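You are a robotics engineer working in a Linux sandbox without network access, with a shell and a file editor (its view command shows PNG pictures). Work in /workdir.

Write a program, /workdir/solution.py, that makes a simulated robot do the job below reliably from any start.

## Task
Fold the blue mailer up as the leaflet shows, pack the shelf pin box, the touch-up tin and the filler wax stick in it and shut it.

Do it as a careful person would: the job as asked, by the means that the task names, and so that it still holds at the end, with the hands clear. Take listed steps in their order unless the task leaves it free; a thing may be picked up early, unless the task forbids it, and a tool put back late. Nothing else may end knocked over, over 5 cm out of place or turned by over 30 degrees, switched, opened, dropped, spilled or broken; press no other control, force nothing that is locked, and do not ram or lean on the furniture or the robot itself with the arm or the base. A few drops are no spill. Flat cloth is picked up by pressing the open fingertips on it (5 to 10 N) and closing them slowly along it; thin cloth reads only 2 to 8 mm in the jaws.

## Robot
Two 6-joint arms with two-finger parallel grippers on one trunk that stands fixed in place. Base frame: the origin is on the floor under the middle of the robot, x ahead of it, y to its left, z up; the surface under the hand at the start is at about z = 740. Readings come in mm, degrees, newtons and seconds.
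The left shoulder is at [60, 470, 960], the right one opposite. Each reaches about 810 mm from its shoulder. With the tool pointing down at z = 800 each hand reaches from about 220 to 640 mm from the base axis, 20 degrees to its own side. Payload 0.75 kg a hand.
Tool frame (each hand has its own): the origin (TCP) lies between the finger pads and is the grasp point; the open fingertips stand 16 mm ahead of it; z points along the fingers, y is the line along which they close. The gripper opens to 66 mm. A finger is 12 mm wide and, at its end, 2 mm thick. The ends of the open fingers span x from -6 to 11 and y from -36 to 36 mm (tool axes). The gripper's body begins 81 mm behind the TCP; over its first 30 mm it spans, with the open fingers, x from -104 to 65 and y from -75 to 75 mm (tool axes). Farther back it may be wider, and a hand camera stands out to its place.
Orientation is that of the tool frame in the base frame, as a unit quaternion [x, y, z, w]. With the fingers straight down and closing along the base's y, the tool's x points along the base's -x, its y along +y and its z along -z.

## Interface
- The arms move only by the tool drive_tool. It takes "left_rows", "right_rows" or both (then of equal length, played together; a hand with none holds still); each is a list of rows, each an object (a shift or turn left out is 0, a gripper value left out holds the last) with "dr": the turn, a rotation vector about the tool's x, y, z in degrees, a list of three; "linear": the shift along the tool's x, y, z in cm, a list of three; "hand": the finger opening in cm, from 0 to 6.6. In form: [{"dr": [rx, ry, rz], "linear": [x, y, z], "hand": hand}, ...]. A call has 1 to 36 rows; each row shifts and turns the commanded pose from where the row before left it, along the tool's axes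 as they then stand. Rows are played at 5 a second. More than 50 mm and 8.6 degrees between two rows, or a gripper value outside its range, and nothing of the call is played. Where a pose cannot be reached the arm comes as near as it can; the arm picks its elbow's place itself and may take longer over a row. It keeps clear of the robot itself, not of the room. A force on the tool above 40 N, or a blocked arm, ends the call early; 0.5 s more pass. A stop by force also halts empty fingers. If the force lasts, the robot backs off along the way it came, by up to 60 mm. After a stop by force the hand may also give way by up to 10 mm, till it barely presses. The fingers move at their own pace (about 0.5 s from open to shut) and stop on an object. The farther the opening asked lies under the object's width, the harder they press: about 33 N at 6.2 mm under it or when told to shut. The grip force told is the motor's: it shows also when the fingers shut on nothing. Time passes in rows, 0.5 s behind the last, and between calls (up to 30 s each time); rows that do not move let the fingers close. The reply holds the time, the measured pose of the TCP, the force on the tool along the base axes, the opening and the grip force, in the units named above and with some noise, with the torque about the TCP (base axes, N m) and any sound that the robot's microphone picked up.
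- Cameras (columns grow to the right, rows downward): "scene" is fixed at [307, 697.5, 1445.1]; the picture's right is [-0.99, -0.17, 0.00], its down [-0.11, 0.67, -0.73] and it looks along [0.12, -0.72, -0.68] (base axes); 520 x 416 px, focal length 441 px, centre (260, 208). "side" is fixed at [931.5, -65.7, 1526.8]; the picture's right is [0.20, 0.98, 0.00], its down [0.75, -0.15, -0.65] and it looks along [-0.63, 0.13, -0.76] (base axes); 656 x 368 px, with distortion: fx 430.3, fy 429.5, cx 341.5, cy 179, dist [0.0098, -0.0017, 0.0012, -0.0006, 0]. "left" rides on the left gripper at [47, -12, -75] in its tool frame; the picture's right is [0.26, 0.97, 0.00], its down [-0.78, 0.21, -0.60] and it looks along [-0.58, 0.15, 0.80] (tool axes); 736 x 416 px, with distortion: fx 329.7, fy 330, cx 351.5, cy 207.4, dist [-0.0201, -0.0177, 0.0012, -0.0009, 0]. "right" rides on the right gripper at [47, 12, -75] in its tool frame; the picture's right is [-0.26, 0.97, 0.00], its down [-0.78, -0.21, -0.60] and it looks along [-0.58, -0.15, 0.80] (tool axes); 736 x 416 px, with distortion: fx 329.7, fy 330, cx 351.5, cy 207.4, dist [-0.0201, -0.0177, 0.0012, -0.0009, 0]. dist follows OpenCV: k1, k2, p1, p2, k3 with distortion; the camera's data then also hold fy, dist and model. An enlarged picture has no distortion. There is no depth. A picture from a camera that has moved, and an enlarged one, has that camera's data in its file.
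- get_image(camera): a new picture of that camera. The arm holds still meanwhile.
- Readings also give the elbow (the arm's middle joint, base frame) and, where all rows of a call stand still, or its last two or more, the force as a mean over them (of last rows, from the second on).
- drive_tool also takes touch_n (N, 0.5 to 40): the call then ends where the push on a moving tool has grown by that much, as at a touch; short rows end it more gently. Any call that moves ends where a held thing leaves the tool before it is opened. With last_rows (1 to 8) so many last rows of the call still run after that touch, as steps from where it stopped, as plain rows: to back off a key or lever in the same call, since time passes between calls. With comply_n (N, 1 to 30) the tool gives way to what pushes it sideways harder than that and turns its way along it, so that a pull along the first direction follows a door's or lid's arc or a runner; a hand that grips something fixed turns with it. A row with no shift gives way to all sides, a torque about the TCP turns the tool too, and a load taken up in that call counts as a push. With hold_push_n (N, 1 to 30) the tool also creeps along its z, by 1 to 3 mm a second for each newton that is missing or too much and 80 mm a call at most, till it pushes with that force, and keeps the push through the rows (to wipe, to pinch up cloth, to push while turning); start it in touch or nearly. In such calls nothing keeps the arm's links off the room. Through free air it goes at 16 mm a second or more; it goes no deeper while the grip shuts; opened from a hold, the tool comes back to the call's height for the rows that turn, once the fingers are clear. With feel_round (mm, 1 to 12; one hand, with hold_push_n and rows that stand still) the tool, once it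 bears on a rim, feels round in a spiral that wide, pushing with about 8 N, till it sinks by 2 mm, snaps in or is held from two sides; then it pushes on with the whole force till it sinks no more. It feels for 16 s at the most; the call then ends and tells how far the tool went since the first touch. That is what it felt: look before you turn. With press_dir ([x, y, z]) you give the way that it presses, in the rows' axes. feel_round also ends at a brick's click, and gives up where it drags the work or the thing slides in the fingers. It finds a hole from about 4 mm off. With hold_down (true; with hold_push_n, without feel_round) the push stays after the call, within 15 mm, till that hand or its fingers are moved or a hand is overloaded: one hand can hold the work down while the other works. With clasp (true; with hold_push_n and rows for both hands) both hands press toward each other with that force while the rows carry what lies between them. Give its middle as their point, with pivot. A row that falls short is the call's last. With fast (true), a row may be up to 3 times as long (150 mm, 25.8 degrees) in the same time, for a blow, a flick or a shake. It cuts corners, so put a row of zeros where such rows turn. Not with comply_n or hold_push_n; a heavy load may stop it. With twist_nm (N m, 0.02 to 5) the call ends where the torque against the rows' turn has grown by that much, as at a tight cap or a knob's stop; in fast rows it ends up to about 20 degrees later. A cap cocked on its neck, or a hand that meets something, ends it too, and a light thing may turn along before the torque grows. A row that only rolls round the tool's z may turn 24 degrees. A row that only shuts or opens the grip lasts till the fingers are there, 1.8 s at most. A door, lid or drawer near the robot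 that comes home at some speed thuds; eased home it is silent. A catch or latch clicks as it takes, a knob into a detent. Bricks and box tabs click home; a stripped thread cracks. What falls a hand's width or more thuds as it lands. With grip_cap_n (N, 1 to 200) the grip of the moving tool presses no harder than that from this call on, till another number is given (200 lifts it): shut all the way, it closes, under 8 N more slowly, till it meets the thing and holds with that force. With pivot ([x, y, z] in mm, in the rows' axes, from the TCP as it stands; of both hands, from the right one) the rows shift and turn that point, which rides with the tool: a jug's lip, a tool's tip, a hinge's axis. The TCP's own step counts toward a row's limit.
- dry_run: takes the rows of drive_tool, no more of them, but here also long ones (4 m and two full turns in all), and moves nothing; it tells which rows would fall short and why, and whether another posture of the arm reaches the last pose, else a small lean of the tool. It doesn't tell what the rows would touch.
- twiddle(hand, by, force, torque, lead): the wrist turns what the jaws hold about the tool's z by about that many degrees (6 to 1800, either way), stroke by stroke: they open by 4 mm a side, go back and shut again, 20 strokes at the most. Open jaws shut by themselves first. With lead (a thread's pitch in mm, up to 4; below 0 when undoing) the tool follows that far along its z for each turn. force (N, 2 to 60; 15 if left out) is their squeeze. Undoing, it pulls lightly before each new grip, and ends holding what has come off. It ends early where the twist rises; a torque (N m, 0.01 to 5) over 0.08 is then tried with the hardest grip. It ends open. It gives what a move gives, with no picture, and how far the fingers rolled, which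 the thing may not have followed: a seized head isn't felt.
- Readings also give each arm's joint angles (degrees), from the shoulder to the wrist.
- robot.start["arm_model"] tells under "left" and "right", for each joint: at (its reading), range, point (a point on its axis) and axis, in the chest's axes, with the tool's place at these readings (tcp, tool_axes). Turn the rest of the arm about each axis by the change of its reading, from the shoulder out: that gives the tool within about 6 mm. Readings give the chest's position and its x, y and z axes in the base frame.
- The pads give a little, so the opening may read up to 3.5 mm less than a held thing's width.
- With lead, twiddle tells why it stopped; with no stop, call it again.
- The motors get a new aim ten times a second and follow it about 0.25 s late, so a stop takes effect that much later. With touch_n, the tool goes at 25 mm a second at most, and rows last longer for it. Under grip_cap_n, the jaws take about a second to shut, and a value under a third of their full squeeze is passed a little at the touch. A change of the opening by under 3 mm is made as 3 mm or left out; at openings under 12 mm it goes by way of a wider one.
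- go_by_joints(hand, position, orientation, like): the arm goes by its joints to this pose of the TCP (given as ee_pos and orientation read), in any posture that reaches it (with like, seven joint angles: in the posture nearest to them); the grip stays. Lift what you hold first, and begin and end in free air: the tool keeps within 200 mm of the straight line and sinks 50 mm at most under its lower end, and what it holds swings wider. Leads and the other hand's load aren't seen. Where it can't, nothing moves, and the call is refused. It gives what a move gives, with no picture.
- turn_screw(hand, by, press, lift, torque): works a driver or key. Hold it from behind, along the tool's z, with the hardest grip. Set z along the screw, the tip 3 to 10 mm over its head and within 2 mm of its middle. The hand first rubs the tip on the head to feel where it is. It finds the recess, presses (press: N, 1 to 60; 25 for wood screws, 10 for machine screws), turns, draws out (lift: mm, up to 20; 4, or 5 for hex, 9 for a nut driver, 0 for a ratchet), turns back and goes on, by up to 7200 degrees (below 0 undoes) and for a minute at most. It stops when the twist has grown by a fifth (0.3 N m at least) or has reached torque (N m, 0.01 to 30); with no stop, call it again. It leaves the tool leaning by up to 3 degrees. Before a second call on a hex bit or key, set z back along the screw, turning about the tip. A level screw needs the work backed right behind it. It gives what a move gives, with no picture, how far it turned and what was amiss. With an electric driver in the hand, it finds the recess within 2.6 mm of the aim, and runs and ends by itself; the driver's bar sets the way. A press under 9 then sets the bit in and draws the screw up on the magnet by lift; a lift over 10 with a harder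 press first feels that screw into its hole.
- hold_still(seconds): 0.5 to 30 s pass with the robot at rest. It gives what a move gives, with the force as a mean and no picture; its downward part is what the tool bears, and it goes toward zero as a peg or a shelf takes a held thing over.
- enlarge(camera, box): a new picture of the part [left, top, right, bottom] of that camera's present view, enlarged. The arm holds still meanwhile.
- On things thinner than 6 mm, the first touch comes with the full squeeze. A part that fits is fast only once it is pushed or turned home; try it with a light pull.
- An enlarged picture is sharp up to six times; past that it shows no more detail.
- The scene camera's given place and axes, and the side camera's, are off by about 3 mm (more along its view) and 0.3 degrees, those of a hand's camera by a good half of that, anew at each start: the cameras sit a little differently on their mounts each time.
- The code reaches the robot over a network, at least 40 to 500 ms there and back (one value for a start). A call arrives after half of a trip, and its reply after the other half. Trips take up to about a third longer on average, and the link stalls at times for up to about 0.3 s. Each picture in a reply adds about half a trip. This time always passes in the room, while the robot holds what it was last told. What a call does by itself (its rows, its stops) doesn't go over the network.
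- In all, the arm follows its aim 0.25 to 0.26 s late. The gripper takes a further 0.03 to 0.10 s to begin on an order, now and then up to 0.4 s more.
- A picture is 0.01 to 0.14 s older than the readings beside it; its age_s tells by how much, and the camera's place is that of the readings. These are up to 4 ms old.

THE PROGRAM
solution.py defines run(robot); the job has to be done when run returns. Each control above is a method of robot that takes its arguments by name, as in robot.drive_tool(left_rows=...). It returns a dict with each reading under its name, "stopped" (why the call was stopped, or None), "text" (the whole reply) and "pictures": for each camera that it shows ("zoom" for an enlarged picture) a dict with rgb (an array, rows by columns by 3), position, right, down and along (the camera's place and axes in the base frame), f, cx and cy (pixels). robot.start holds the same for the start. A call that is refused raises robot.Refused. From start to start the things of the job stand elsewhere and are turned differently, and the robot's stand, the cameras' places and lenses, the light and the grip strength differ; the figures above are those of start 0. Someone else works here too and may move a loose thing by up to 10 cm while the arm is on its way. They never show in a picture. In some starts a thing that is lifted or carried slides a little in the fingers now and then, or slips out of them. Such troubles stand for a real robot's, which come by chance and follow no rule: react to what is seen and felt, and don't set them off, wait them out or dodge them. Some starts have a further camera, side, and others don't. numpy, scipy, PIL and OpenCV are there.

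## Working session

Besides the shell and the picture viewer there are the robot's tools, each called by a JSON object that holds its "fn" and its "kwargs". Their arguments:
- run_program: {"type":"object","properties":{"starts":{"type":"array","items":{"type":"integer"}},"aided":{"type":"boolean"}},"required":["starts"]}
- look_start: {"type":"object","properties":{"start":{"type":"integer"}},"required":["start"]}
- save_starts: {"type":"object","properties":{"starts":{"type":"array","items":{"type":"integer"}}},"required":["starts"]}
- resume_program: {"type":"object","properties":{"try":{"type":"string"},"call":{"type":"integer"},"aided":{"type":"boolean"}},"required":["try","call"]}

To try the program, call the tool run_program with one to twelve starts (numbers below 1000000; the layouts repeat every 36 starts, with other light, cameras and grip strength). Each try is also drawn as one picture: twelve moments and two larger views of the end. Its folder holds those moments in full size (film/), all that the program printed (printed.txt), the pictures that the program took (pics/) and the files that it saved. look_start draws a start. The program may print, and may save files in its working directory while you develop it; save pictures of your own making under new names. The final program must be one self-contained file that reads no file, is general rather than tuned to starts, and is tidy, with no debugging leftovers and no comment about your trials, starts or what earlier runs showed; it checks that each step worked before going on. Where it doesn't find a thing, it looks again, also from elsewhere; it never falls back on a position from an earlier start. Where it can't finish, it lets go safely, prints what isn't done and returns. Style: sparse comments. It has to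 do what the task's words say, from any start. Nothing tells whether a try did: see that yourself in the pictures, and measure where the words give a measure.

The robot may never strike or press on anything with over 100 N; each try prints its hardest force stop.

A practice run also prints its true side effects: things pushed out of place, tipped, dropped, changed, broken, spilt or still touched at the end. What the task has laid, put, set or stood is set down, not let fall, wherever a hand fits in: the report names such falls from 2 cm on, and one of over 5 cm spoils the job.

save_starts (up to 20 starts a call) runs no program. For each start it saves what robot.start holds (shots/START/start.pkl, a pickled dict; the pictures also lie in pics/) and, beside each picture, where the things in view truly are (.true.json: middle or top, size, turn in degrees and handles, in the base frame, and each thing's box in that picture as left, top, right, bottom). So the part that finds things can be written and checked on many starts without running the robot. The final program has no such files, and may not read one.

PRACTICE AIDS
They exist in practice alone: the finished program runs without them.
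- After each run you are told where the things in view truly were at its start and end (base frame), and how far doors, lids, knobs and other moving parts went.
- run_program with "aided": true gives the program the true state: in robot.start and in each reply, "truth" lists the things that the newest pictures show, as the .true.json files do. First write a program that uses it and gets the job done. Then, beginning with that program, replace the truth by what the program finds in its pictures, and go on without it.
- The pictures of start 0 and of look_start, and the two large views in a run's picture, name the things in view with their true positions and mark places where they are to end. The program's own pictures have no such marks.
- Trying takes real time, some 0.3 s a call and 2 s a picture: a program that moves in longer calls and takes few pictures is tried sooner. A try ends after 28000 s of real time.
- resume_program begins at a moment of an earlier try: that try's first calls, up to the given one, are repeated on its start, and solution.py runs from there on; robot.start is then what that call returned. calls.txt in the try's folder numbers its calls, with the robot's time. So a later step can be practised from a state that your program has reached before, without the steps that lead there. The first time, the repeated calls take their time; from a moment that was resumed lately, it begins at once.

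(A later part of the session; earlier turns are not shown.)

```bash
cd /workdir; wc -l dev/job.py; sed -n 1,520p dev/job.py
```

```text
1137 dev/job.py
from things import *
from collections import Counter
from contextlib import suppress
from functools import partial


UP = vec(0, 0, 1)
NONE = np.zeros(3)
HOME = vec(360, 0, TABLE, 0)
WALLS = {-1: 'front', 1: 'back'}
SIDE = (' outer', ' top', ' inner')
TRIES = 7
THINGS = [('shelf pin box', (70, 44, 18), 'left', (3, 36, 180), (0, 8)),
          ('touch-up tin', (48, 48, 18), 'left', (0, -45, -90), (15,)),
          ('filler wax stick', (80, 20, 17), 'right', (1, -3, 180), (0, 8))]


def cos(degrees):
    return np.cos(np.radians(degrees))


def sin(degrees):
    return np.sin(np.radians(degrees))


def lowest_tip(R, gap=OPEN):
    """The lowest point of the open fingers' inner edges, in tool axes."""
    return vec(2 - 6 * np.sign(np.round(R[2, 0], 1)), -gap / 2 * np.sign(R[2, 1]), 16)


def raised(P, height):
    return shifted(P, vec(0, 0, height, 0, 0, 0))


def rest_pose(hand):
    return tip_at(lean(-75 * hand.sign, -6), [285, 300 * hand.sign, 1125])


class Job(Rig):
    def __init__(self, robot):
        super().__init__(robot)
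        self.things = [Thing(*row) for row in THINGS]
        self.box, self.angles, self.expected = None, FLAT.copy(), {}
        self.surveyed = self.lid_home = False
        self.done, self.tried, self.locked, self.settled = 0, Counter(), [], []

    def locate(self):
        """Finds the flat blank and sets the cameras and the arms right by it."""
        middle = vec(400, 50, TABLE)
        views = [self.mask(self.cameras[name], name, middle) for name in self.fixed]
        for hand in self.hands.values():
            self.reset(hand)
        self.play({hand: self.track(hand, [rest_pose(hand)], speed=35) for hand in self.hands.values()})
        if self.again('locate'):
            for hand in self.hands.values():
                views.append(self.peer(hand, middle + (0, 120 * hand.sign, 0), 330))
                self.park(hand)
        wide = [self.view(name, middle) for name in self.cameras]
        self.box, score = search_blank([v for v in views if v] + [v for v in wide if v.name in self.fixed])
        self.robot.log('search', self.box, round(score, 2))
        self.white = {view.name: table_colour(view, self.box) for view in wide}
        views = [view for view in (self.view(name, self.extent(FLAT)) for name in self.fixed) if view]
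        fit = Fit(views, self.box, FLAT, 10, FLAT, (3, 0.005), (14, 10, 7, 5, 3, 2, 2))
        self.robot.log('fit', fit.pose, round(fit.share, 2), fit.matched.sum(), self.robot.state())
        if score < 0.5 or fit.share < 0.5:
            raise Stuck('the blank is not found')
        self.box = fit.pose
        for view in views:
            self.cameras[view.name].pose = view.pose
        for hand in self.hands.values():
            self.survey(hand)
        self.surveyed = True

    def at(self, u, v, w):
        return apply(self.origin(), [u, v, w])

    def origin(self):
        return placed(self.box)

    def put(self, R, point, tip=(2, 0, 16)):
        return self.origin() @ tip_at(R, point, tip)

    def extent(self, angles, margin=35):
        X = np.vstack([apply(M, corners) for M, corners in zip(BLANK.frames(self.box, angles), BLANK.corners)])
        return np.vstack([X + margin * way for way in np.vstack([np.eye(3), -np.eye(3)[:2]])])

    def expect(self, angles):
        self.expected.update({BLANK.index[name]: angle for name, angle in angles.items()})

    def look(self):
        """Measures the box's pose and folds, most widely those that have been worked on."""
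        expected, self.expected = self.expected, {}
        angles, sd = self.angles.copy(), np.full(len(FLAT), 1.)
        angles[list(expected)], sd[list(expected)], sd[self.settled] = list(expected.values()), 5, 0
        for _ in range(3):
            extent = np.vstack([self.extent(angles), self.extent(self.angles)])
            names = self.fixed + [hand.name for hand in self.hands.values() if self.parked(hand)]
            views = [view for view in (self.view(name, extent) for name in names) if view]
            match, before = Match(views, self.at(30, 0, 40)), self.box
            pose, angles = max(product((before, match.shift(before, angles)), (angles, self.angles)),
                               key=lambda guess: match.score(*guess))
            for reaches in ((10, 7, 5, 3), (5, 4, 3, 2, 2)):
                fit = Fit(views, pose, angles, 6, sd, (0.3, 0.0005), reaches)
                pose, angles = fit.pose, match.scan(fit.pose, fit.angles, expected, self.angles)
            fit = Fit(views, pose, angles, 3, sd, (0.3, 0.0005), (4, 3, 2, 2))
            self.box, self.angles, angles = fit.pose, fit.angles, fit.angles
            self.looked(views, fit, expected)
            if norm((self.box - before)[:2]) < 25:
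                break

    def angle(self, name):
        return self.angles[BLANK.index[name]]

    def press(self, hand, R, u, v, force=18, grip=OPEN):
        corner = (2 - 6 * np.sign(round(R[2, 0], 1)), 0, 16)
        self.move(hand, self.put(R, [u, v, 12], corner), speed=15, grip=grip)
        self.move(hand, self.put(R, [u, v, 3], corner), self.put(R, [u, v, 2.5], corner),
                  push=[NONE, -force * UP], speed=4)

    def ease(self, hand, rise=15):
        P = hand.pose(hand.aim)
        self.move(hand, P, *[shifted(P, vec(0, 0, h, 0, 0, 0)) for h in (4, 12, rise)], speed=20)

    def hold_box(self, hand, grip=8):
        """Holds the floor down on the hand's own side, leaving the other side free."""
        self.hold_floor(hand, 0, 49 * hand.sign, lean(90 * hand.sign, -8), grip=grip)

    def hold_middle(self, hand):
        """Holds the tray down by its floor, clear of the lid's flaps."""
        self.hold_floor(hand, -8, 24 * hand.sign, lean(-90 * hand.sign, 7, 90 * hand.sign), grip=36)

    def scoop(self, hand, R, hinge, out, radius, goal, force):
        """Lifts a flat flap by pressing a fingertip against its edge."""
        hinge, out, tip = vec(*hinge, 0), vec(*out, 0), lowest_tip(R)

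        def way(angle):
            return cos(angle) * out + sin(angle) * UP

        def at(angle, r, up=0):
            return self.put(R, hinge + r * way(angle) + up * UP, tip)

        def push(angle, up):
            return self.origin()[:3, :3] @ (up * UP - force * way(angle))

        self.swing(hand, at(0, radius + 10, 70), OPEN)
        for down in (4, 7, 10):
            self.move(hand, at(0, radius + 5, 12))
            self.move(hand, at(0, radius + 5), push=-(down + 1) * UP, speed=4)
            table = self.where(hand, tip)[2]
            self.move(hand, at(0, radius), push=push(0, -down), speed=2)
            point = self.where(hand, tip)
            miss = (point - hinge) @ out - radius
            self.robot.log('miss', round(miss, 1), round(table, 1), point, hand.force)
            if miss > -4 and point[2] < table + 1.2:
                break
            self.move(hand, at(0, radius + 5, 2))
        hinge += np.clip(miss, -3, 3) * out
        arc = goal * np.linspace(0.05, 1, 14)
        self.move(hand, *[at(angle, radius) for angle in arc], push=[push(angle / 2, 1) for angle in arc], speed=8)
        self.robot.log('scoop', self.where(hand, tip), hand.force, self.robot.state())
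        self.call('hold_still', seconds=3)
        self.move(hand, at(goal - 6, radius + 8), at(0.55 * goal, radius + 28))

    def crack_front(self, force):
        """One finger holds the floor down beside the crease while the other lifts the wall by its notch."""
        hand, press = self.left, -1.35 * force * UP

        def at(turn, gap, inside, w=3):
            return self.put(rot([0, 1, 0], turn) @ lean(-90, 27), [inside - 54, 2.5, w], (8, gap / 2, 16))

        self.swing(hand, at(-2.6, OPEN, 12, 90), OPEN)
        self.move(hand, at(-2.6, OPEN, 12, 12), speed=15)
        self.move(hand, *[at(-2.6, OPEN, 12)] * 2, push=[NONE, press], speed=4)
        self.move(hand, *[at(-2.6, 61, 12)] * 5, push=press, grip=42, grip_cap_n=force)
        hand.spot, span = vec(8, 28, 16), hand.gap - 3
        self.move(hand, at(40, span, 10), push=press, speed=21)
        hand.spot = Hand.spot
        self.move(hand, at(40, span, 10, 5), at(37, span + 4, 8, 12), at(20, OPEN, -1, 14), at(0, OPEN, 0, 30),
                  grip=[span + 3, span + 6, OPEN, OPEN], speed=15)

    def set_crease(self, hand, pose, push, goal, reached):
        """Leans on a fold till it has reached the goal, and holds it there so that the crease sets."""
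        aim, held = goal, 0
        for _ in range(12):
            self.call('hold_still', seconds=4)
            angle = reached()
            self.robot.log('crease', round(angle), aim, hand.force, self.robot.state())
            held += angle > goal - 4
            if held == 3:
                break
            if abs(angle - goal) > 2:
                aim += np.clip(goal - angle, -4, 2.5)
                self.move(hand, pose(aim), push=push, speed=5)

    def push_front(self, goal):
        hand, rest, R, axes = self.left, self.angle('front'), lean(-90, 30), self.origin()[:3, :3]

        def gap(angle):
            return np.interp(angle, [60, 120], [OPEN, 32])

        def at(angle, clear=0):
            r, drop = np.interp(angle, [80, 105], [61.3, 47]), np.interp(angle, [80, 105], [13, 0])
            u, w = -54 - r * cos(angle) - 1.5 * sin(angle) - clear, r * sin(angle) + 1.5 - 1.5 * cos(angle) - drop
            return self.put(R, [u, 30, max(2, w)], (8, -gap(angle) / 2, 16))

        def push(angle):
            forward, up = np.interp(angle, [30, 70, 150], [8, 4, 3]), np.interp(angle, [30, 90, 150], [2, 0, -5])
            return axes @ vec(forward, 0, up)

        def reached():
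            u, _, w = self.where(hand, (8, -hand.gap / 2, 16))
            return np.degrees(np.arctan2(w - 1.5, -54 - u)) + 2

        self.swing(hand, raised(at(rest, 7), 70), gap(rest))
        self.move(hand, raised(at(rest, 7), 25), at(rest, 7), speed=12)
        arc = np.r_[np.arange(rest, goal - 5, 10), goal]
        self.move(hand, *map(at, arc), push=[push(a) for a in arc], grip=gap(arc), speed=8, grip_cap_n=200)
        self.set_crease(hand, at, push(goal), goal, reached)
        arc = [130, 110, 90, 75]
        self.move(hand, *map(at, arc), shifted(at(75), vec(0, 0, 50, 0, 0, 0)), grip=gap(arc + [75]), speed=15)

    def crack_wing(self, force):
        holder, R = lean(80, 35), lean(-90, 25, -90)
        self.swing(self.right, self.put(holder, [172, -35, 90]), OPEN)
        self.press(self.right, holder, 172, -35, 22)
        self.scoop(self.left, R, (176, 82), (0, 1), 52.3, 46, force)

    def hold_floor(self, hand, u, v, R, force=20, grip=OPEN):
        self.swing(hand, self.put(R, [u, v, 100]), grip)
        self.press(hand, R, u, v, force, grip)

    def lift_lid(self):
        hand, tip, R = self.left, (2, 33, 16), lean(-90, 55, -90)

        def under(back):
            lid = back + min(0.5 * back, 12)
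            point = [54 + 61 * cos(back) + 60 * cos(lid), 80, 61 * sin(back) + 60 * sin(lid)]
            return self.put(lean(-90, 57, min(0, 1.1 * back - 90)), point, tip)

        self.swing(hand, self.put(R, [174, 160, 90], tip), OPEN)
        self.move(hand, self.put(R, [174, 146, 12], tip))
        self.move(hand, *[self.put(R, [174, v, w], tip) for v, w in ((140, 2), (120, 2), (96, 3))], speed=8)
        self.robot.log('under', self.where(hand, tip), self.robot.state())
        self.move(hand, *[under(back) for back in (10, 25, 40, 55, 70, 84)], speed=10)
        self.robot.log('lifted', self.where(hand, tip), self.robot.state())
        away = shifted(under(33), np.r_[self.origin()[:3, 1] * 75, 0, 0, 0])
        self.call('hold_still', seconds=6)
        self.move(hand, under(70), under(50), under(33), away)

    def lid_grip(self, back, lid, depth=0, off=0, slant=25):
        """The left hand on the lid from the side; lid is its angle to the table."""
        along, face = vec(cos(lid), 0, sin(lid)), vec(-sin(lid), 0, cos(lid))
        z = vec(0, -cos(slant), 0) - sin(slant) * along
        point = vec(54 + 60.8 * cos(back), 62, 1.5 + 60.8 * sin(back)) + 42 * along + depth * z + off * face
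        return self.put(np.c_[np.cross(-face, z), -face, z], point)

    def fold_back(self, goal):
        """Holds the lid and drives the back wall over with it, leaving the lid bent back out of the way."""
        hand, rest, at, axes = self.left, self.angle('back'), self.lid_grip, self.origin()[:3, :3]
        lid = rest + self.angle('lid')

        def reached():
            w = self.where(hand, (2, 0, 16))[2] - 1.5 - 42 * sin(80)
            return 180 - np.degrees(np.arcsin(np.clip(w / 60.8, 0, 1)))

        off = min(26 * sin(self.angle('left wing')), 20)
        for short in (0, 6, 12, 18):
            far, near, over = [at(rest, lid, depth, off, 25 - short) for depth in (-125, -95, 0)]
            grasp = at(rest + short, lid + short)
            if hand.reaches(raised(far, 50), near, over, grasp):
                break
        self.swing(hand, raised(far, 50), OPEN)
        self.move(hand, near)
        self.move(hand, over, speed=12)
        self.move(hand, *[grasp] * 5, grip=(40, 20, 0, 0, 0), grip_cap_n=200)
        self.robot.log('in', hand.gap, self.robot.state())
        stages = [(max(rest, back), lid) for back, lid in ((70, 40), (90, 30), (105, 22), (120, 20))]
        pushes = [axes @ vec(-sin(back), 0, cos(back)) * back / 25 for back, _ in stages]
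        self.move(hand, *[at(*stage) for stage in stages], push=pushes, speed=8)
        self.call('hold_still', seconds=10)
        self.robot.log('lid', hand.gap, hand.force, self.robot.state())
        self.move(hand, at(130, 50), push=axes @ vec(-2, 0, -6), speed=8)
        self.ease(self.right, 30)
        self.move(self.right, shifted(self.right.pose(self.right.aim), vec(-20, -90, 110, 0, 0, 0)))
        self.robot.log('free', hand.gap, hand.force, self.robot.state())
        self.move(hand, at(140, 70), at(goal, 80), push=-7 * UP, speed=6)
        self.set_crease(hand, lambda back: at(back, 80), -7 * UP, goal, reached)
        self.move(hand, at(135, 75), at(120, 65), at(105, 50), speed=10)
        self.move(hand, at(95, 40), at(95, 40, -95), grip=OPEN, speed=12)

    def ear_pose(self, hand, end, angle, clear=0):
        """The shut fingertips against an ear; end is -1 at the front wall and 1 at the back wall."""
        s, wall = hand.sign, self.angle('back' if end > 0 else 'front')
        r, off = np.interp(angle, [-30, 100], [38, 33]), 4 + clear
        out, side = 22 / np.tan(np.radians(wall)) - r * sin(angle) + off * cos(angle), r * cos(angle) + off * sin(angle)
        azimuth = np.interp(angle, [-30, 90, 160], [112, 85, 68] if end > 0 else [94, 96, 108])
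        azimuth += max(s * self.box[3], 0) * (end < 0)
        roll = np.interp(angle, [-30, 90], [-35, 0]) * (end < 0)
        return self.put(lean(-s * azimuth, 54, s * roll), [end * (54 + out), s * (90 + side), 22])

    def fold_ear(self, hand, end, goal):
        rest = self.angle('%s %s ear' % (hand.name, 'back' if end > 0 else 'front'))
        axes, s = self.origin()[:3, :3], hand.sign

        def at(angle, clear=0, aside=0, up=0):
            return shifted(self.ear_pose(hand, end, angle, clear), np.r_[axes @ vec(0, s * aside, up), NONE])

        def push(angle):
            return axes @ vec(-end * cos(angle), -s * sin(angle), 0) * np.interp(angle - rest, [0, 120], [0, 3])

        self.swing(hand, at(rest, 20, 50, 60), 0)
        self.move(hand, at(rest, 20, 40, 3), at(rest, 20), speed=12)
        arc = np.r_[np.arange(rest, goal - 7, 15), goal]
        self.move(hand, *map(at, arc), push=[push(a) for a in arc], speed=10)
        self.robot.log('ear', self.where(hand, (2, 0, 16)), hand.force, self.robot.state())
        self.call('hold_still', seconds=12)
        self.robot.log('held', self.where(hand, (2, 0, 16)), hand.force, self.robot.state())
        self.move(hand, at(130), at(100), at(75), at(75, 0, 45, 60), speed=15)

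    def right_wall(self, hand, end):
        """Draws a wall upright by its ear, which slips in the light grip once it stands on the floor."""
        s = hand.sign

        def at(u, w):
            return self.put(rot([0, 1, 0], -10) @ lean(-90 * s, 5, -90 * s), [end * u, 89 * s, w])

        self.swing(hand, at(31, 100), 32)
        self.move(hand, at(31, 45), speed=12)
        self.move(hand, *[at(31, 45)] * 5, grip=0, grip_cap_n=4)
        self.robot.log('on ear', self.where(hand, (2, 0, 16)), hand.gap, hand.force, self.robot.state())
        self.move(hand, at(23, 41), at(17, 34), push=self.origin()[:3, :3] @ vec(-2 * end, 0, -2), speed=4)
        self.robot.log('drawn', self.where(hand, (2, 0, 16)), hand.gap, hand.force, self.robot.state())
        self.move(hand, *[at(17, 34)] * 2, grip=26, grip_cap_n=200)
        self.move(hand, at(15, 100))

    def roll_pose(self, hand, outer, top, inner, along, tilt, outside=0):
        """One fingertip on a side's inner wall, the other at the given distance from the box's middle."""
        s, turn = hand.sign, outer + top + inner

        def way(angle):
            return vec(cos(angle), sin(angle))

        end = vec(93.3, 1.5) + 61 * way(outer) + 6.8 * way(outer + top) + 59.6 * way(turn) + 1.5 * way(turn - 90)
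        tip = end - (59.6 - along) * way(max(turn, 113 - tilt)) + 2 * way(-tilt) * np.interp(turn, [120, 180], [1, 0])
        gap = max(outside - tip[0], 0) / cos(tilt)
        R = rot([0, 1, 0], -10) @ lean(-90 * s, tilt, -90 * s)
        return self.put(R, [2, s * tip[0], max(tip[1], 4.5 + turn / 60)], (2, -s * gap / 2, 16)), gap

    def roll_side(self, hand):
        """Raises the outer wall, sets the crease at its top, and turns the inner wall down over the ears."""
        s, (outer, top, inner), axes = hand.sign, self.side(hand), self.origin()[:3, :3]
        rest = outer, (top + inner) / 2, (top + inner) / 2

        def follow(*stages, speed, force=0):
            angles = [np.maximum(stage[:3], rest) for stage in stages]
            poses, gaps = zip(*[self.roll_pose(hand, *a, *stage[3:]) for a, stage in zip(angles, stages)])
            pushes = [force * axes @ vec(0, -s * sin(sum(a)), cos(sum(a))) for a in angles]
            self.move(hand, *poses, grip=gaps, push=pushes, speed=speed)
            self.robot.log('roll', stages[-1], hand.gap, hand.force, self.robot.state())

        def under(angle, r):
            point = [2, s * (95.3 + r * cos(angle)), max(r * sin(angle), 3.5)]
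            return self.put(rot([0, 1, 0], -10) @ lean(-90 * s, 44, -90 * s), point, (2, s * OPEN / 2, 16))

        creased = outer > 6 and top + inner > 45
        entry = under(outer - 12, 48) if creased else self.roll_pose(hand, outer, max(top + inner, 10), 0, 42, 42)[0]
        aside = np.r_[axes[:, 1] * s, NONE]
        self.swing(hand, raised(shifted(entry, 40 * aside), 80), OPEN * creased)
        self.move(hand, raised(shifted(entry, 40 * aside), 30))
        self.move(hand, shifted(entry, 20 * aside), entry, speed=8)
        if creased:
            self.move(hand, *[under(angle, 48) for angle in np.linspace(outer, 90, 6)], speed=8)
        else:
            follow(*[(outer, 16, 4, 42, 44) for outer in (4, 16, 32, 48, 64, 80)], speed=10)
            follow((66, 16, 4, 30, 46), (64, 16, 4, 13, 46, 138), (78, 16, 4, 13, 44, 124), speed=8)
        follow((90, 16, 4, 13, 42, 108 - 10 * creased), speed=8)
        follow((91, 32, 8, 13, 40, 106), (91, 54, 8, 13, 38, 104), speed=4, force=4)
        follow((91, 74, 8, 13, 34, 103), (91, 92, 8, 13, 30, 102), speed=4, force=6)
        self.call('hold_still', seconds=6)
        self.robot.log('set', self.robot.state())
        follow((90, 70, 8, 15, 30, 103), (90, 66, 8, 28, 28, 103), (90, 66, 10, 42, 24, 102), speed=6)
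        follow((90, 81, 14, 42, 20, 100), (90, 90, 20, 42, 16, 98), speed=10)
        for stage in ((92, 28, 42, 12, 97), (92, 43, 45, 9, 97), (92, 58, 50, 6, 97), (90, 72, 54, 4, 96)):
            follow((90, *stage), speed=6)
            if hand.force[2] > 22:
                raise Stuck('the inner wall is blocked')

    def astride(self, hand, w, v=90, tilt=2):
        return self.put(rot([0, 1, 0], -8) @ lean(-90 * hand.sign, tilt, -90 * hand.sign), [0, v * hand.sign, w])

    def seat_tabs(self, hand):
        """Squeezes the inner wall home at its foot, then drags it down till its tabs click into their slots."""
        for w in (9, 6, 5, 5):
            self.move(hand, *[self.astride(hand, w, v) for v in (86, 89, 90, 90, 90)], grip=0)
            self.robot.log('squeeze', hand.gap, hand.force, self.clicks, self.robot.state())
            if hand.gap < 4:
                raise Stuck('the side wall is not in the fingers')
            if hand.gap < 10:
                break
            self.move(hand, *[self.astride(hand, w, 84)] * 2, grip=27)
        else:
            raise Stuck('not home')
        self.move(hand, *[self.astride(hand, w)] * 6, grip=0, grip_cap_n=4)
        self.robot.log('light', hand.gap, hand.force, self.clicks, self.robot.state())
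        for squeeze in (14, 17, 19, 20):
            if self.clicks >= 2:
                break
            self.move(hand, self.astride(hand, 30), speed=10)
            self.move(hand, *[self.astride(hand, 30)] * 4, grip=0, grip_cap_n=squeeze)
            self.move(hand, *[self.astride(hand, w) for w in (30, 22, 16, 16, 16)], push=-1.5 * squeeze * UP, speed=3)
            self.robot.log('drag', hand.gap, self.where(hand, (2, 0, 16)), hand.force, self.clicks, self.robot.state())
            self.move(hand, *[self.astride(hand, 14)] * 6, grip=0, grip_cap_n=4)
            self.robot.log('light', hand.gap, hand.force, self.clicks, self.robot.state())
        self.move(hand, *[self.astride(hand, w) for w in (14, 14, 100)], grip=26, grip_cap_n=200)

    def press_rim(self, hand):
        R = lean(-90 * hand.sign, 0)
        self.swing(hand, self.put(R, [0, 86 * hand.sign, 95]), 50)
        self.move(hand, *[self.put(R, [0, 86 * hand.sign, w]) for w in (72, 65, 64, 64, 64)],
                  push=[NONE, NONE] + [-22 * UP] * 3, speed=6)
        self.robot.log('rim', self.where(hand, (2, 0, 16)), hand.force, self.clicks, self.robot.state())
        self.ease(hand, 40)

    def crack_side(self, hand, force):
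        s = hand.sign
        self.scoop(hand, lean(-90 * s, 8, -90 * s), (0, 128 * s), (0, s), 92.7, 34, force)

    def lid_axes(self, slope):
        """Along the lid, to the left, and away from the lid's inner face."""
        return self.origin() @ frame(rot([0, 1, 0], -slope), [54, 0, 62.3])

    def lid_slope(self):
        return self.angle('back') + self.angle('lid')

    def from_side(self, hand, slant, point, tip=(2, 0, 16)):
        """A pose in the lid's axes with the jaws square to the lid."""
        y, z = -hand.sign * UP, vec(-sin(slant), -hand.sign * cos(slant), 0)
        return tip_at(np.c_[np.cross(y, z), y, z], point, tip)

    def bend_flap(self, hand, grasps, hinge, axis, rest, goal):
        """Takes one of the lid's flaps by the first grasp within reach and turns it about its hinge."""
        lid = self.lid_axes(self.lid_slope())

        def at(angle, back=0):
            return lid @ about(axis, vec(*hinge), angle) @ grasp @ frame(np.eye(3), [0, 0, -back])

        for grasp in grasps:
            if hand.reaches(raised(at(rest, 85), 60), at(rest, 65), at(rest), at(goal)):
                break
        self.swing(hand, raised(at(rest, 85), 60), 40)
        self.move(hand, at(rest, 65), at(rest), speed=15)
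        self.move(hand, *[at(rest)] * 4, grip=0, grip_cap_n=200)
        self.robot.log('flap', hand.gap, hand.force, self.robot.state())
        self.move(hand, *[at(angle) for angle in np.linspace(rest, goal, 9)[1:]], speed=15)
        self.robot.log('bent', hand.gap, hand.force, self.robot.state())
        self.call('hold_still', seconds=3)
        self.move(hand, at(0.85 * goal), at(0.7 * goal), speed=15)
        self.move(hand, at(0.6 * goal), at(0.6 * goal), at(0.55 * goal, 70), grip=35, speed=15)

    def tuck_grasp(self, hand, slant):
        return self.from_side(hand, slant, [132, 42 * hand.sign, 0]) @ frame(rot([0, 0, 1], 180), [4, 0, 0])

    def bend_tuck(self, hand, goal):
        grasps = [self.tuck_grasp(hand, slant) for slant in (17, 11, 5)]
        self.bend_flap(hand, grasps, (104.3, 0, 0), (0, -1, 0), self.angle('tuck'), goal)

    def open_lid(self, hand):
        """Bends the lid back by its tuck, so that it springs against the finger that shuts it."""
        grasp = about((0, -1, 0), vec(104.3, 0, 0), self.angle('tuck')) @ self.tuck_grasp(hand, 6)
        far = hand.reaches(self.lid_axes(11) @ grasp)
        self.bend_flap(hand, [grasp], (0, 0, 0), (0, 1, 0), 0, self.lid_slope() - (15 if far else 28))

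    def bend_wing(self, hand, goal=102):
        s = hand.sign
        grasps = [self.from_side(hand, slant, [52, 95 * s, 0]) for slant in (22, 15)]
        self.bend_flap(hand, grasps, (0, 82 * s, 0), (s, 0, 0), self.angle(hand.name + ' wing'), goal)

    def wing_pose(self, hand, angle, clear=0):
        """One fingertip on the wing's back, the other behind the lid."""
        s, r = hand.sign, 38
        v, n = 82 + r * cos(angle) + 1.5 * sin(angle) + clear, r * sin(angle) - 1.5 * cos(angle)
        gap = n + np.interp(angle, [85, 115], [12, 1.5])
        return self.lid_axes(self.lid_slope()) @ self.from_side(hand, 22, [58, s * v, n], (2, -s * gap / 2, 16)), gap

    def squeeze_wing(self, hand, goal):
        rest = self.angle(hand.name + ' wing')
        start, gap = self.wing_pose(hand, rest, 30)
        self.swing(hand, shifted(start, vec(0, 25 * hand.sign, 50, 0, 0, 0)), gap)
        self.move(hand, start)
        poses, gaps = zip(*[self.wing_pose(hand, angle) for angle in np.linspace(rest, goal, 8)])
        self.move(hand, *poses, grip=gaps, speed=8)
        self.robot.log('wing', hand.gap, hand.force, self.robot.state())
        self.call('hold_still', seconds=12)
        self.robot.log('held', hand.gap, hand.force, self.robot.state())
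        poses, gaps = zip(*[self.wing_pose(hand, *stage) for stage in ((130, 0), (110, 0), (85, 0), (85, 50))])
        self.move(hand, *poses, grip=gaps, speed=12)

    def hold_rim(self, hand):
        """Holds the box down by a side wall's outer corner, clear of the lid."""
        s = hand.sign

        def at(v, w):
            return self.put(lean(-90 * s, 45, -90 * s), [-5, s * v, w], (2, -s * 4.5, 16))

        self.swing(hand, at(135, 120), 9)
        self.move(hand, at(105, 69), at(89, 67.5), speed=10)
        self.move(hand, at(89, 64), at(89, 63.5), push=[NONE, -20 * UP], speed=4)

    def lid_pose(self, hand, slope, along, pitch, gap, tuck=None):
        """One fingertip behind the lid; the other is beyond its end, or bends the tuck as far as given."""
        s, way, face = hand.sign, vec(cos(slope), 0, sin(slope)), vec(-sin(slope), 0, cos(slope))
        R = rot([0, 1, 0], -pitch) @ lean(-90 * s, 32)
        tip = along * way - np.interp(slope, [30, 95], [9.5, 1.5]) * face
        if tuck is not None:
            normal = vec(sin(slope + tuck), 0, -cos(slope + tuck))
            gap = ((104.3 * way - tip) @ normal + 2.5) / (-s * R[:, 1] @ normal)
        return self.put(R, tip + [54, 20 * s, 62.3], (8, s * gap / 2, 16)), gap

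    def close_lid(self, hand):
        def follow(*stages, speed, sink=0):
```

```bash
cd /workdir; sed -n 520,1137p dev/job.py | head -330
```

```text
        def follow(*stages, speed, sink=0):
            """Gives how far the finger on the lid has stayed above its aim."""
            poses, gaps = zip(*[self.lid_pose(hand, *stage) for stage in stages])
            self.move(hand, *[raised(P, -sink) for P in poses], grip=gaps, speed=speed)
            self.robot.log('lid', stages[-1][0], round(sink, 1), hand.gap, hand.force, self.where(hand, (8, -hand.gap / 2, 16)), self.robot.state())
            if norm(hand.force) > 28:
                raise Stuck('the lid is blocked')
            return apply(hand.pose() - poses[-1], (8, hand.sign * gaps[-1] / 2, 16))[2]

        rest = self.lid_slope()
        start = shifted(self.lid_pose(hand, rest, 102, 0, 50)[0], np.r_[self.origin()[:3, :3] @ vec(20, 0, 0), NONE])
        self.swing(hand, start @ frame(np.eye(3), [0, 0, -90]), 50)
        self.move(hand, start, speed=12)
        follow(*[(slope, np.interp(slope, [30, 90], [102, 95]), 0, np.interp(slope, [45, 80], [40, OPEN]))
                 for slope in np.linspace(rest, 100, 7)], speed=10)
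        follow((112, 95, -3, OPEN), (124, 95, -7, OPEN), (136, 93, -10, OPEN), speed=6)
        follow((136, 92, -10, 44), (137, 90, -8, 44), speed=2)
        sink, lag = 0, follow((138, 80, -2, 0, 68), (140, 70, 4, 0, 92), (143, 58, 12, 0, 126), speed=4)
        # The tuck stays bent till its end is well below the front wall's rim.
        for stage in ((148, 53, 13, 0, 125), (153, 49, 13, 0, 121), (158, 48, 11, 0, 116), (163, 50, 8, 0, 108)):
            sink = np.clip(sink + 0.7 * lag, 0, 10)
            lag = follow(stage, speed=4, sink=sink)
        follow((164, 54, 7, OPEN), (166, 76, 3, OPEN), speed=4, sink=0.7 * sink)
        holder = self.other(hand)
        P, aside = holder.pose(holder.aim), np.r_[self.origin()[:3, 1] * holder.sign, NONE]
        self.move(holder, P, raised(P, 4), raised(shifted(P, 25 * aside), 20), raised(shifted(P, 80 * aside), 70))
        follow((173, 76, 0, OPEN), speed=4, sink=0.4 * sink)
        self.press_lid(hand)

    def press_lid(self, hand):
        poses = [self.lid_pose(hand, slope, 76, 0, OPEN)[0] for slope in (180, 182)]
        self.move(hand, *poses, speed=4, push=[NONE, -8 * UP])
        self.call('hold_still', seconds=15)
        self.lid_home = self.where(hand, (8, hand.sign * hand.gap / 2, 16))[2] < 67
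        self.robot.log('shut', self.where(hand, (8, hand.sign * hand.gap / 2, 16)), hand.force, self.robot.state())

    def where(self, hand, tip):
        return apply(inv(self.origin()) @ hand.pose(), tip)

    def parked(self, hand):
        return strides(hand.pose(hand.aim), rest_pose(hand), 25, 8) == 1

    def park(self, hand):
        if not self.parked(hand):
            self.swing(hand, rest_pose(hand), OPEN)
            if hand.unsure:
                self.reset(hand)

    def survey(self, hand):
        s, sightings = hand.sign, []
        for azimuth, tilt, roll, u, v, height in [(70, 5, 0, 40, 30, 210), (40, 25, 0, 70, 20, 130),
                                                  (90, 30, 80, 0, 80, 150), (50, 10, 130, 20, 90, 200),
                                                  (100, 40, -80, 90, 70, 130), (30, 35, -130, 50, 90, 170),
                                                  (80, 15, -60, 110, 40, 190), (60, 45, 60, 20, 60, 110)]:
            R = lean(-s * azimuth, tilt, s * roll)
            sight = R @ [-0.5, 0.15 * s, 0.85]
            eye = self.at(u, s * v, 0) + sight * (height + 70) / sight[2]
            P = tip_at(R, eye, (47, -12 * s, -75))
            P[0, 3] = np.clip(P[0, 3], 260, 520)
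            for _ in range(6):
                if hand.reaches(P):
                    break
                P[1, 3] += 25 * s
            else:
                continue
            self.swing(hand, P)
            hand.learn_play()
            view = self.view(hand.name, self.at(0, 0, 0))
            information = locate_camera(view, self.box, (8, 0.05))
            if information is not None:
                sightings.append((view, information))
                calibrate(hand, sightings)
        self.park(hand)
        if len(sightings) < 3:
            raise Stuck('the %s camera does not see the blank' % hand.name)

    # ------------------------------------------------------------ finding and moving the things

    def peer(self, hand, target, height=270):
        """A view of a point from the hand's camera."""
        for beyond, tilt in product((0, 45, 90), (-22, -8, 8, 24, 40)):
            R = lean(hand.bearing(target), tilt)
            sight = R @ [-0.55, 0.14 * hand.sign, 0.82]
            P = tip_at(R, target + (beyond, 0, 0) + sight * height / sight[2], (47, -12 * hand.sign, -75))
            if P[0, 3] > 230 and hand.reaches(P):
                self.swing(hand, P, OPEN)
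                return self.view(hand.name, target)

    def sight(self, thing, view, place, half, least=0.5, boxed=False):
        """Where the view shows the thing, if it does."""
        if view is None:
            return None
        score, found = spot(view, thing, place, half, boxed)
        if score > 0.35 and half >= 100:
            score, found = spot(view, thing, found, 50)
        self.seen(view, thing, score, found)
        return found if score > least else None

    def guesses(self, thing):
        yield thing.place
        s, hand = SIGN[thing.side], self.hands[thing.side]
        for x, y in ((480, 310), (330, 380), (500, 130), (330, 130), (450, -150), (400, -380)):
            eyes, target = hand if y > 0 else self.other(hand), vec(x, s * y, TABLE)
            self.park(self.other(eyes))
            yield self.sight(thing, self.peer(eyes, target, 330), target, 210, 0.45)
            for name in self.fixed:
                view = self.view(name, target + cuboid(-210, 210, -210, 210, 0, 20))
                yield self.sight(thing, view, target, 210, 0.45)

    def find(self, thing):
        """Finds a thing on the table, and gives the hand that can take it."""
        for guess in self.guesses(thing):
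            if guess is not None:
                hand = self.left if guess[1] > -60 * SIGN[thing.side] else self.right
                self.park(self.other(hand))
                thing.place = self.sight(thing, self.peer(hand, guess[:3]), guess, 120)
                if thing.place is not None:
                    return hand
        raise Stuck('the %s is not found' % thing.name)

    def clear(self, P, gap, thing=None, margin=3):
        """Whether the gripper keeps off the table, the bench, the box and the other things."""
        F = BLANK.frames(self.box, self.angles)
        points = [apply(M, X) for M, X in zip(F, BLANK.grid)]
        points += [t.corners() for t in self.things if t is not thing and t.place is not None]
        points = apply(inv(P), np.vstack(points))
        for k, X in enumerate(gripper_parts(gap)):
            sides, Y = ConvexHull(X).equations, apply(P, X)
            if (points @ sides[:, :3].T + sides[:, 3]).max(1).min() < margin:
                return False
            if Y[:, 2].min() < TABLE + (0 if k < 2 else 12) or Y[:, 0].min() < 182 and Y[:, 2].min() < 843:
                return False
        return True

    def grasps(self, hand, thing, pitches, rolls=(0,)):
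        """Ways to take a thing: its frame, and the tool's pose in that frame."""
        gap = min(OPEN, thing.width + 24)
        yaws = thing.place[3] + vec(0, 180)
        if thing.round:
            yaws = hand.bearing(thing.place) + vec(0, 30, -30, 60, -60, 90, -90)
        for pitch, roll in sorted(product(pitches, rolls), key=lambda p: abs(p[0]) + 3 * abs(p[1])):
            grasp = tip_at(rot([1, 0, 0], roll) @ lean(0, pitch), [0.1 * pitch, 0, 7 + 0.03 * pitch])
            for yaw in yaws:
                M = placed([*thing.place[:3], yaw])
                if hand.reaches(raised(M @ grasp, 90), M @ grasp) and self.clear(M @ grasp, gap, thing):
                    yield M, grasp

    def passable(self, hand, poses):
        return hand.reaches(*[blend(A, B, t) for A, B in zip(poses, poses[1:]) for t in (0, 0.25, 0.5, 0.75, 1)])

    def way_in(self, hand, thing):
        """The tool's way from the thing to its place in the box."""
        u, v, yaw = thing.berth
        for turn in (0,) if thing.round else (0, 180):
            for M, grasp in self.grasps(hand, thing, thing.pitches):
                end, side = [self.origin() @ placed([u, v, 3, yaw + turn]) @ grasp for v in (v, 200 * hand.sign)]
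                start = M @ grasp
                low = [raised(start, 30), raised(side, 27), raised(side, 78)]
                near = hand.sign * apply(inv(self.origin()), M[:3, 3])[1] < 200
                way = [start, *([raised(start, 180), raised(end, 180)] if near else low), raised(end, 78), end]
                if self.passable(hand, way):
                    return way

    def way_aside(self, hand, thing):
        """The tool's way from the thing to a free place on the hand's side."""
        others = [t.place for t in self.things if t is not thing and t.place is not None]
        spots = [vec(x, y * hand.sign, TABLE) for x, y in ((430, 420), (340, 420), (430, 490), (340, 490), (510, 420))]
        spots = [p for p in spots if all(norm(p - other[:3]) > 100 for other in others)]
        for M, grasp in self.grasps(hand, thing, (0, 8, 16, 24, 32, 40, 48), (0, 7, -7, 14, -14)):
            for p, turn in product(spots, (0, 30, -30, 60, -60, 90, -90)):
                place = vec(*p, place_of(M)[3] + turn)
                start, end = M @ grasp, placed(place) @ grasp
                height = 30 if self.angle('front') < 10 or hand.sign * M[1, 3] > 200 else 180
                way = [start, raised(start, height), raised(end, height), end]
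                if not self.in_the_way(thing, place, 12) and self.passable(hand, way) and self.clear(end, OPEN, thing):
                    return way

    def hover(self, hand, thing, P):
        """A pose short of the grasp P from which the hand's camera sees the thing."""
        poses = [P @ frame(np.eye(3), [15, 0, -75])] + [raised(P, 75) @ frame(np.eye(3), [x, 0, 0]) for x in (40, 15)]
        return next((H for H in poses if hand.reaches(H) and self.clear(H, OPEN, thing)), raised(P, 75))

    def take(self, hand, thing, plan):
        """Grips the thing where a last look shows it, and gives the planned way."""
        gap = min(OPEN, thing.width + 24)
        for _ in range(3):
            way, before = plan(hand, thing), thing.place
            if way is None:
                raise Stuck('the %s is out of reach' % thing.name)
            hover = self.hover(hand, thing, way[0])
            self.swing(hand, raised(hover, 70) if hand.reaches(raised(hover, 70)) else hover, OPEN)
            self.move(hand, hover)
            seen = self.sight(thing, self.view(hand.name, before[:3]), before, 50)
            if seen is not None:
                thing.place = seen
            elif norm(before[:2] - thing.missed) > 8:
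                thing.missed = before[:2]
                raise Stuck('the %s is no longer seen' % thing.name)
            way = plan(hand, thing)
            if way and strides(hand.pose(), self.hover(hand, thing, way[0]), 40, 25) == 1:
                break
        else:
            raise Stuck('the %s does not lie still' % thing.name)
        self.move(hand, raised(way[0], 28), raised(way[0], 12), grip=gap, speed=16)
        self.move(hand, raised(way[0], 5), way[0], speed=5)
        self.robot.log('down', hand.pose()[:3, 3] - way[0][:3, 3], hand.force)
        if hand.pose()[2, 3] > way[0][2, 3] + 5:
            raise Stuck('the fingers have landed on something')
        self.move(hand, *[way[0]] * 7, grip=0, grip_cap_n=9)
        self.robot.log('grip', hand.gap)
        if not self.holds(hand, thing):
            raise Stuck('the %s is not in the fingers' % thing.name)
        return way

    def drag(self, hand, thing, goal):
        """Draws a thing along under the shut fingertips."""
        for tilt, turn in product((0, 15, 35, 50), (0, 35, 70)):
            R = lean(hand.bearing(thing.place) + turn * hand.sign, tilt)
            A, B = [tip_at(R, p[:3] + thing.height * UP, lowest_tip(R, 0)) for p in (thing.place, goal)]
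            if hand.reaches(raised(A, 90), A, B, raised(B, 90)) and self.clear(raised(A, 4), 0, thing):
                break
        else:
            raise Stuck('the %s is out of reach' % thing.name)
        down, along = -5 * UP, 3 * unit((B - A)[:3, 3])
        self.swing(hand, raised(A, 90), 0)
        self.move(hand, raised(A, 10), speed=15)
        self.move(hand, A, A, B, B, push=[NONE, down, down + along, down + along], speed=5)
        self.robot.log('dragged', hand.pose()[:3, 3] - B[:3, 3], hand.force)
        self.ease(hand, 90)
        thing.place = vec(*goal[:3], thing.place[3])

    def holds(self, hand, thing):
        return -4.5 < hand.gap - thing.width < 3

    def move_aside(self, hand, thing):
        if self.way_aside(hand, thing):
            self.carry(hand, thing, self.way_aside)
        else:
            self.drag(hand, thing, thing.place[:3] + 80 * unit(vec(430, 400 * hand.sign, TABLE) - thing.place[:3]))

    def carry(self, hand, thing, plan):
        way = self.take(hand, thing, plan)
        held, end = inv(way[0]) @ placed(thing.place), way[-1]
        try:
            self.move(hand, raised(way[0], 8), *way[1:-1], speed=25, carrying=True)
            if not self.holds(hand, thing):
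                raise Stuck('the %s has slipped out' % thing.name)
            view, expected = self.view(hand.name, end[:3, 3]), place_of(hand.pose() @ held)
            view.hidden[:] = 0
            seen = self.sight(thing, view, expected, 50, 0.45)
            if seen is not None:
                along = unit(end[:3, 1] * [1, 1, 0]) @ rot(UP, 90)
                slide = np.clip((seen - expected)[:3] @ along, -20, 20) * along
                self.robot.log('slide', slide)
                end = shifted(end, np.r_[-slide, NONE])
            self.move(hand, raised(end, (way[-2] - end)[2, 3]), raised(end, 20), speed=10, carrying=True)
            self.move(hand, raised(end, -1), speed=4, carrying=True)
        except Stuck:
            self.put_back(hand, thing, way)
            raise
        self.robot.log('set', hand.pose()[:3, 3] - end[:3, 3], hand.force, hand.gap)
        thing.place = place_of(way[-1] @ held)
        self.open_over(hand, thing, end)

    def open_over(self, hand, thing, P):
        self.move(hand, *[P] * 3, grip=thing.width + 5, grip_cap_n=200)
        self.move(hand, raised(P, 25), raised(P, 100), speed=15)

    def put_back(self, hand, thing, way):
        self.call('hold_still', seconds=1)
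        if self.holds(hand, thing):
            P = hand.pose()
            height = max(P[2, 3], way[-2][2, 3])
            self.move(hand, raised(P, height - P[2, 3]), raised(way[0], height - way[0][2, 3]), raised(way[0], 12))
            self.move(hand, way[0], speed=4)
            self.open_over(hand, thing, way[0])

    def let_go(self):
        """Gets both hands clear from wherever a step has left them."""
        for hand in sorted(self.hands.values(), key=lambda hand: norm(hand.push)):
            if self.parked(hand):
                continue
            P, gap = hand.pose(hand.aim), min(OPEN, hand.gap + 12)
            back = P @ frame(np.eye(3), [0, 0, -85])
            for way in ([back, raised(back, 60)], [back], [raised(P, 120)], [raised(P, 50)]):
                try:
                    self.move(hand, P, P, *way, grip=gap, speed=14, grip_cap_n=200)
                    break
                except Stuck:
                    P = hand.pose(hand.aim)
            self.reset(hand)
            with suppress(Stuck):
                self.park(hand)

    # ------------------------------------------------------------ making room

    def slide_path(self, turning=True):
        goal = self.box + 1.08 * (HOME - self.box) * (1, 1, 1, turning)
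        via = vec(min(self.box[0], 340) if abs(self.box[3]) > 5 else goal[0], *goal[1:])
        return [*np.linspace(self.box, via, 7), goal]

    def in_the_way(self, thing, place, spare=0):
        """Whether the thing would lie where the blank will slide or the hands will work."""
        u, v, _ = apply(inv(placed(HOME)), thing.corners(place)).T
        for u0, u1, v0, v1 in ((-140, 65, -345, 345), (65, 240, -165, 275), (240, 300, -100, 100)):
            if u.max() > u0 - spare and u.min() < u1 + spare and v.max() > v0 - spare and v.min() < v1 + spare:
                return True
        flat = np.vstack(BLANK.grid)
        swept = np.vstack([apply(placed(p), flat) for p in self.slide_path()])
        x, y, _ = abs(apply(inv(placed(place)), swept)).T - spare
        return bool(np.any((x < thing.length / 2 + 22) & (y < thing.width / 2 + 22)))

    def make_room(self):
        for thing in self.things:
            if thing.place is None or self.in_the_way(thing, thing.place):
                self.move_aside(self.find(thing), thing)
                self.find(thing)
                self.release()

    def fingertip_path(self, hand, path, spots):
        for (u, v), tilt, turn in product(spots, (8, 16, 24, 32, 40), (0, -35, -70)):
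            points = [apply(placed(p), [u, v * hand.sign, 3]) for p in path]
            poses = [tip_at(lean(hand.bearing(p) + turn * hand.sign, tilt), p, (8, 0, 16)) for p in points]
            if min(p[0] for p in points) > 265 and hand.reaches(raised(poses[0], 60), *poses):
                if self.clear(raised(poses[0], 12), 4, margin=9):
                    return poses

    def slide(self):
        """Slides the flat blank under the fingertips to where both hands reach all of it."""
        paths = {hand: self.fingertip_path(hand, self.slide_path(), ((-5, 130), (85, 112), (165, 100), (0, 190)))
```

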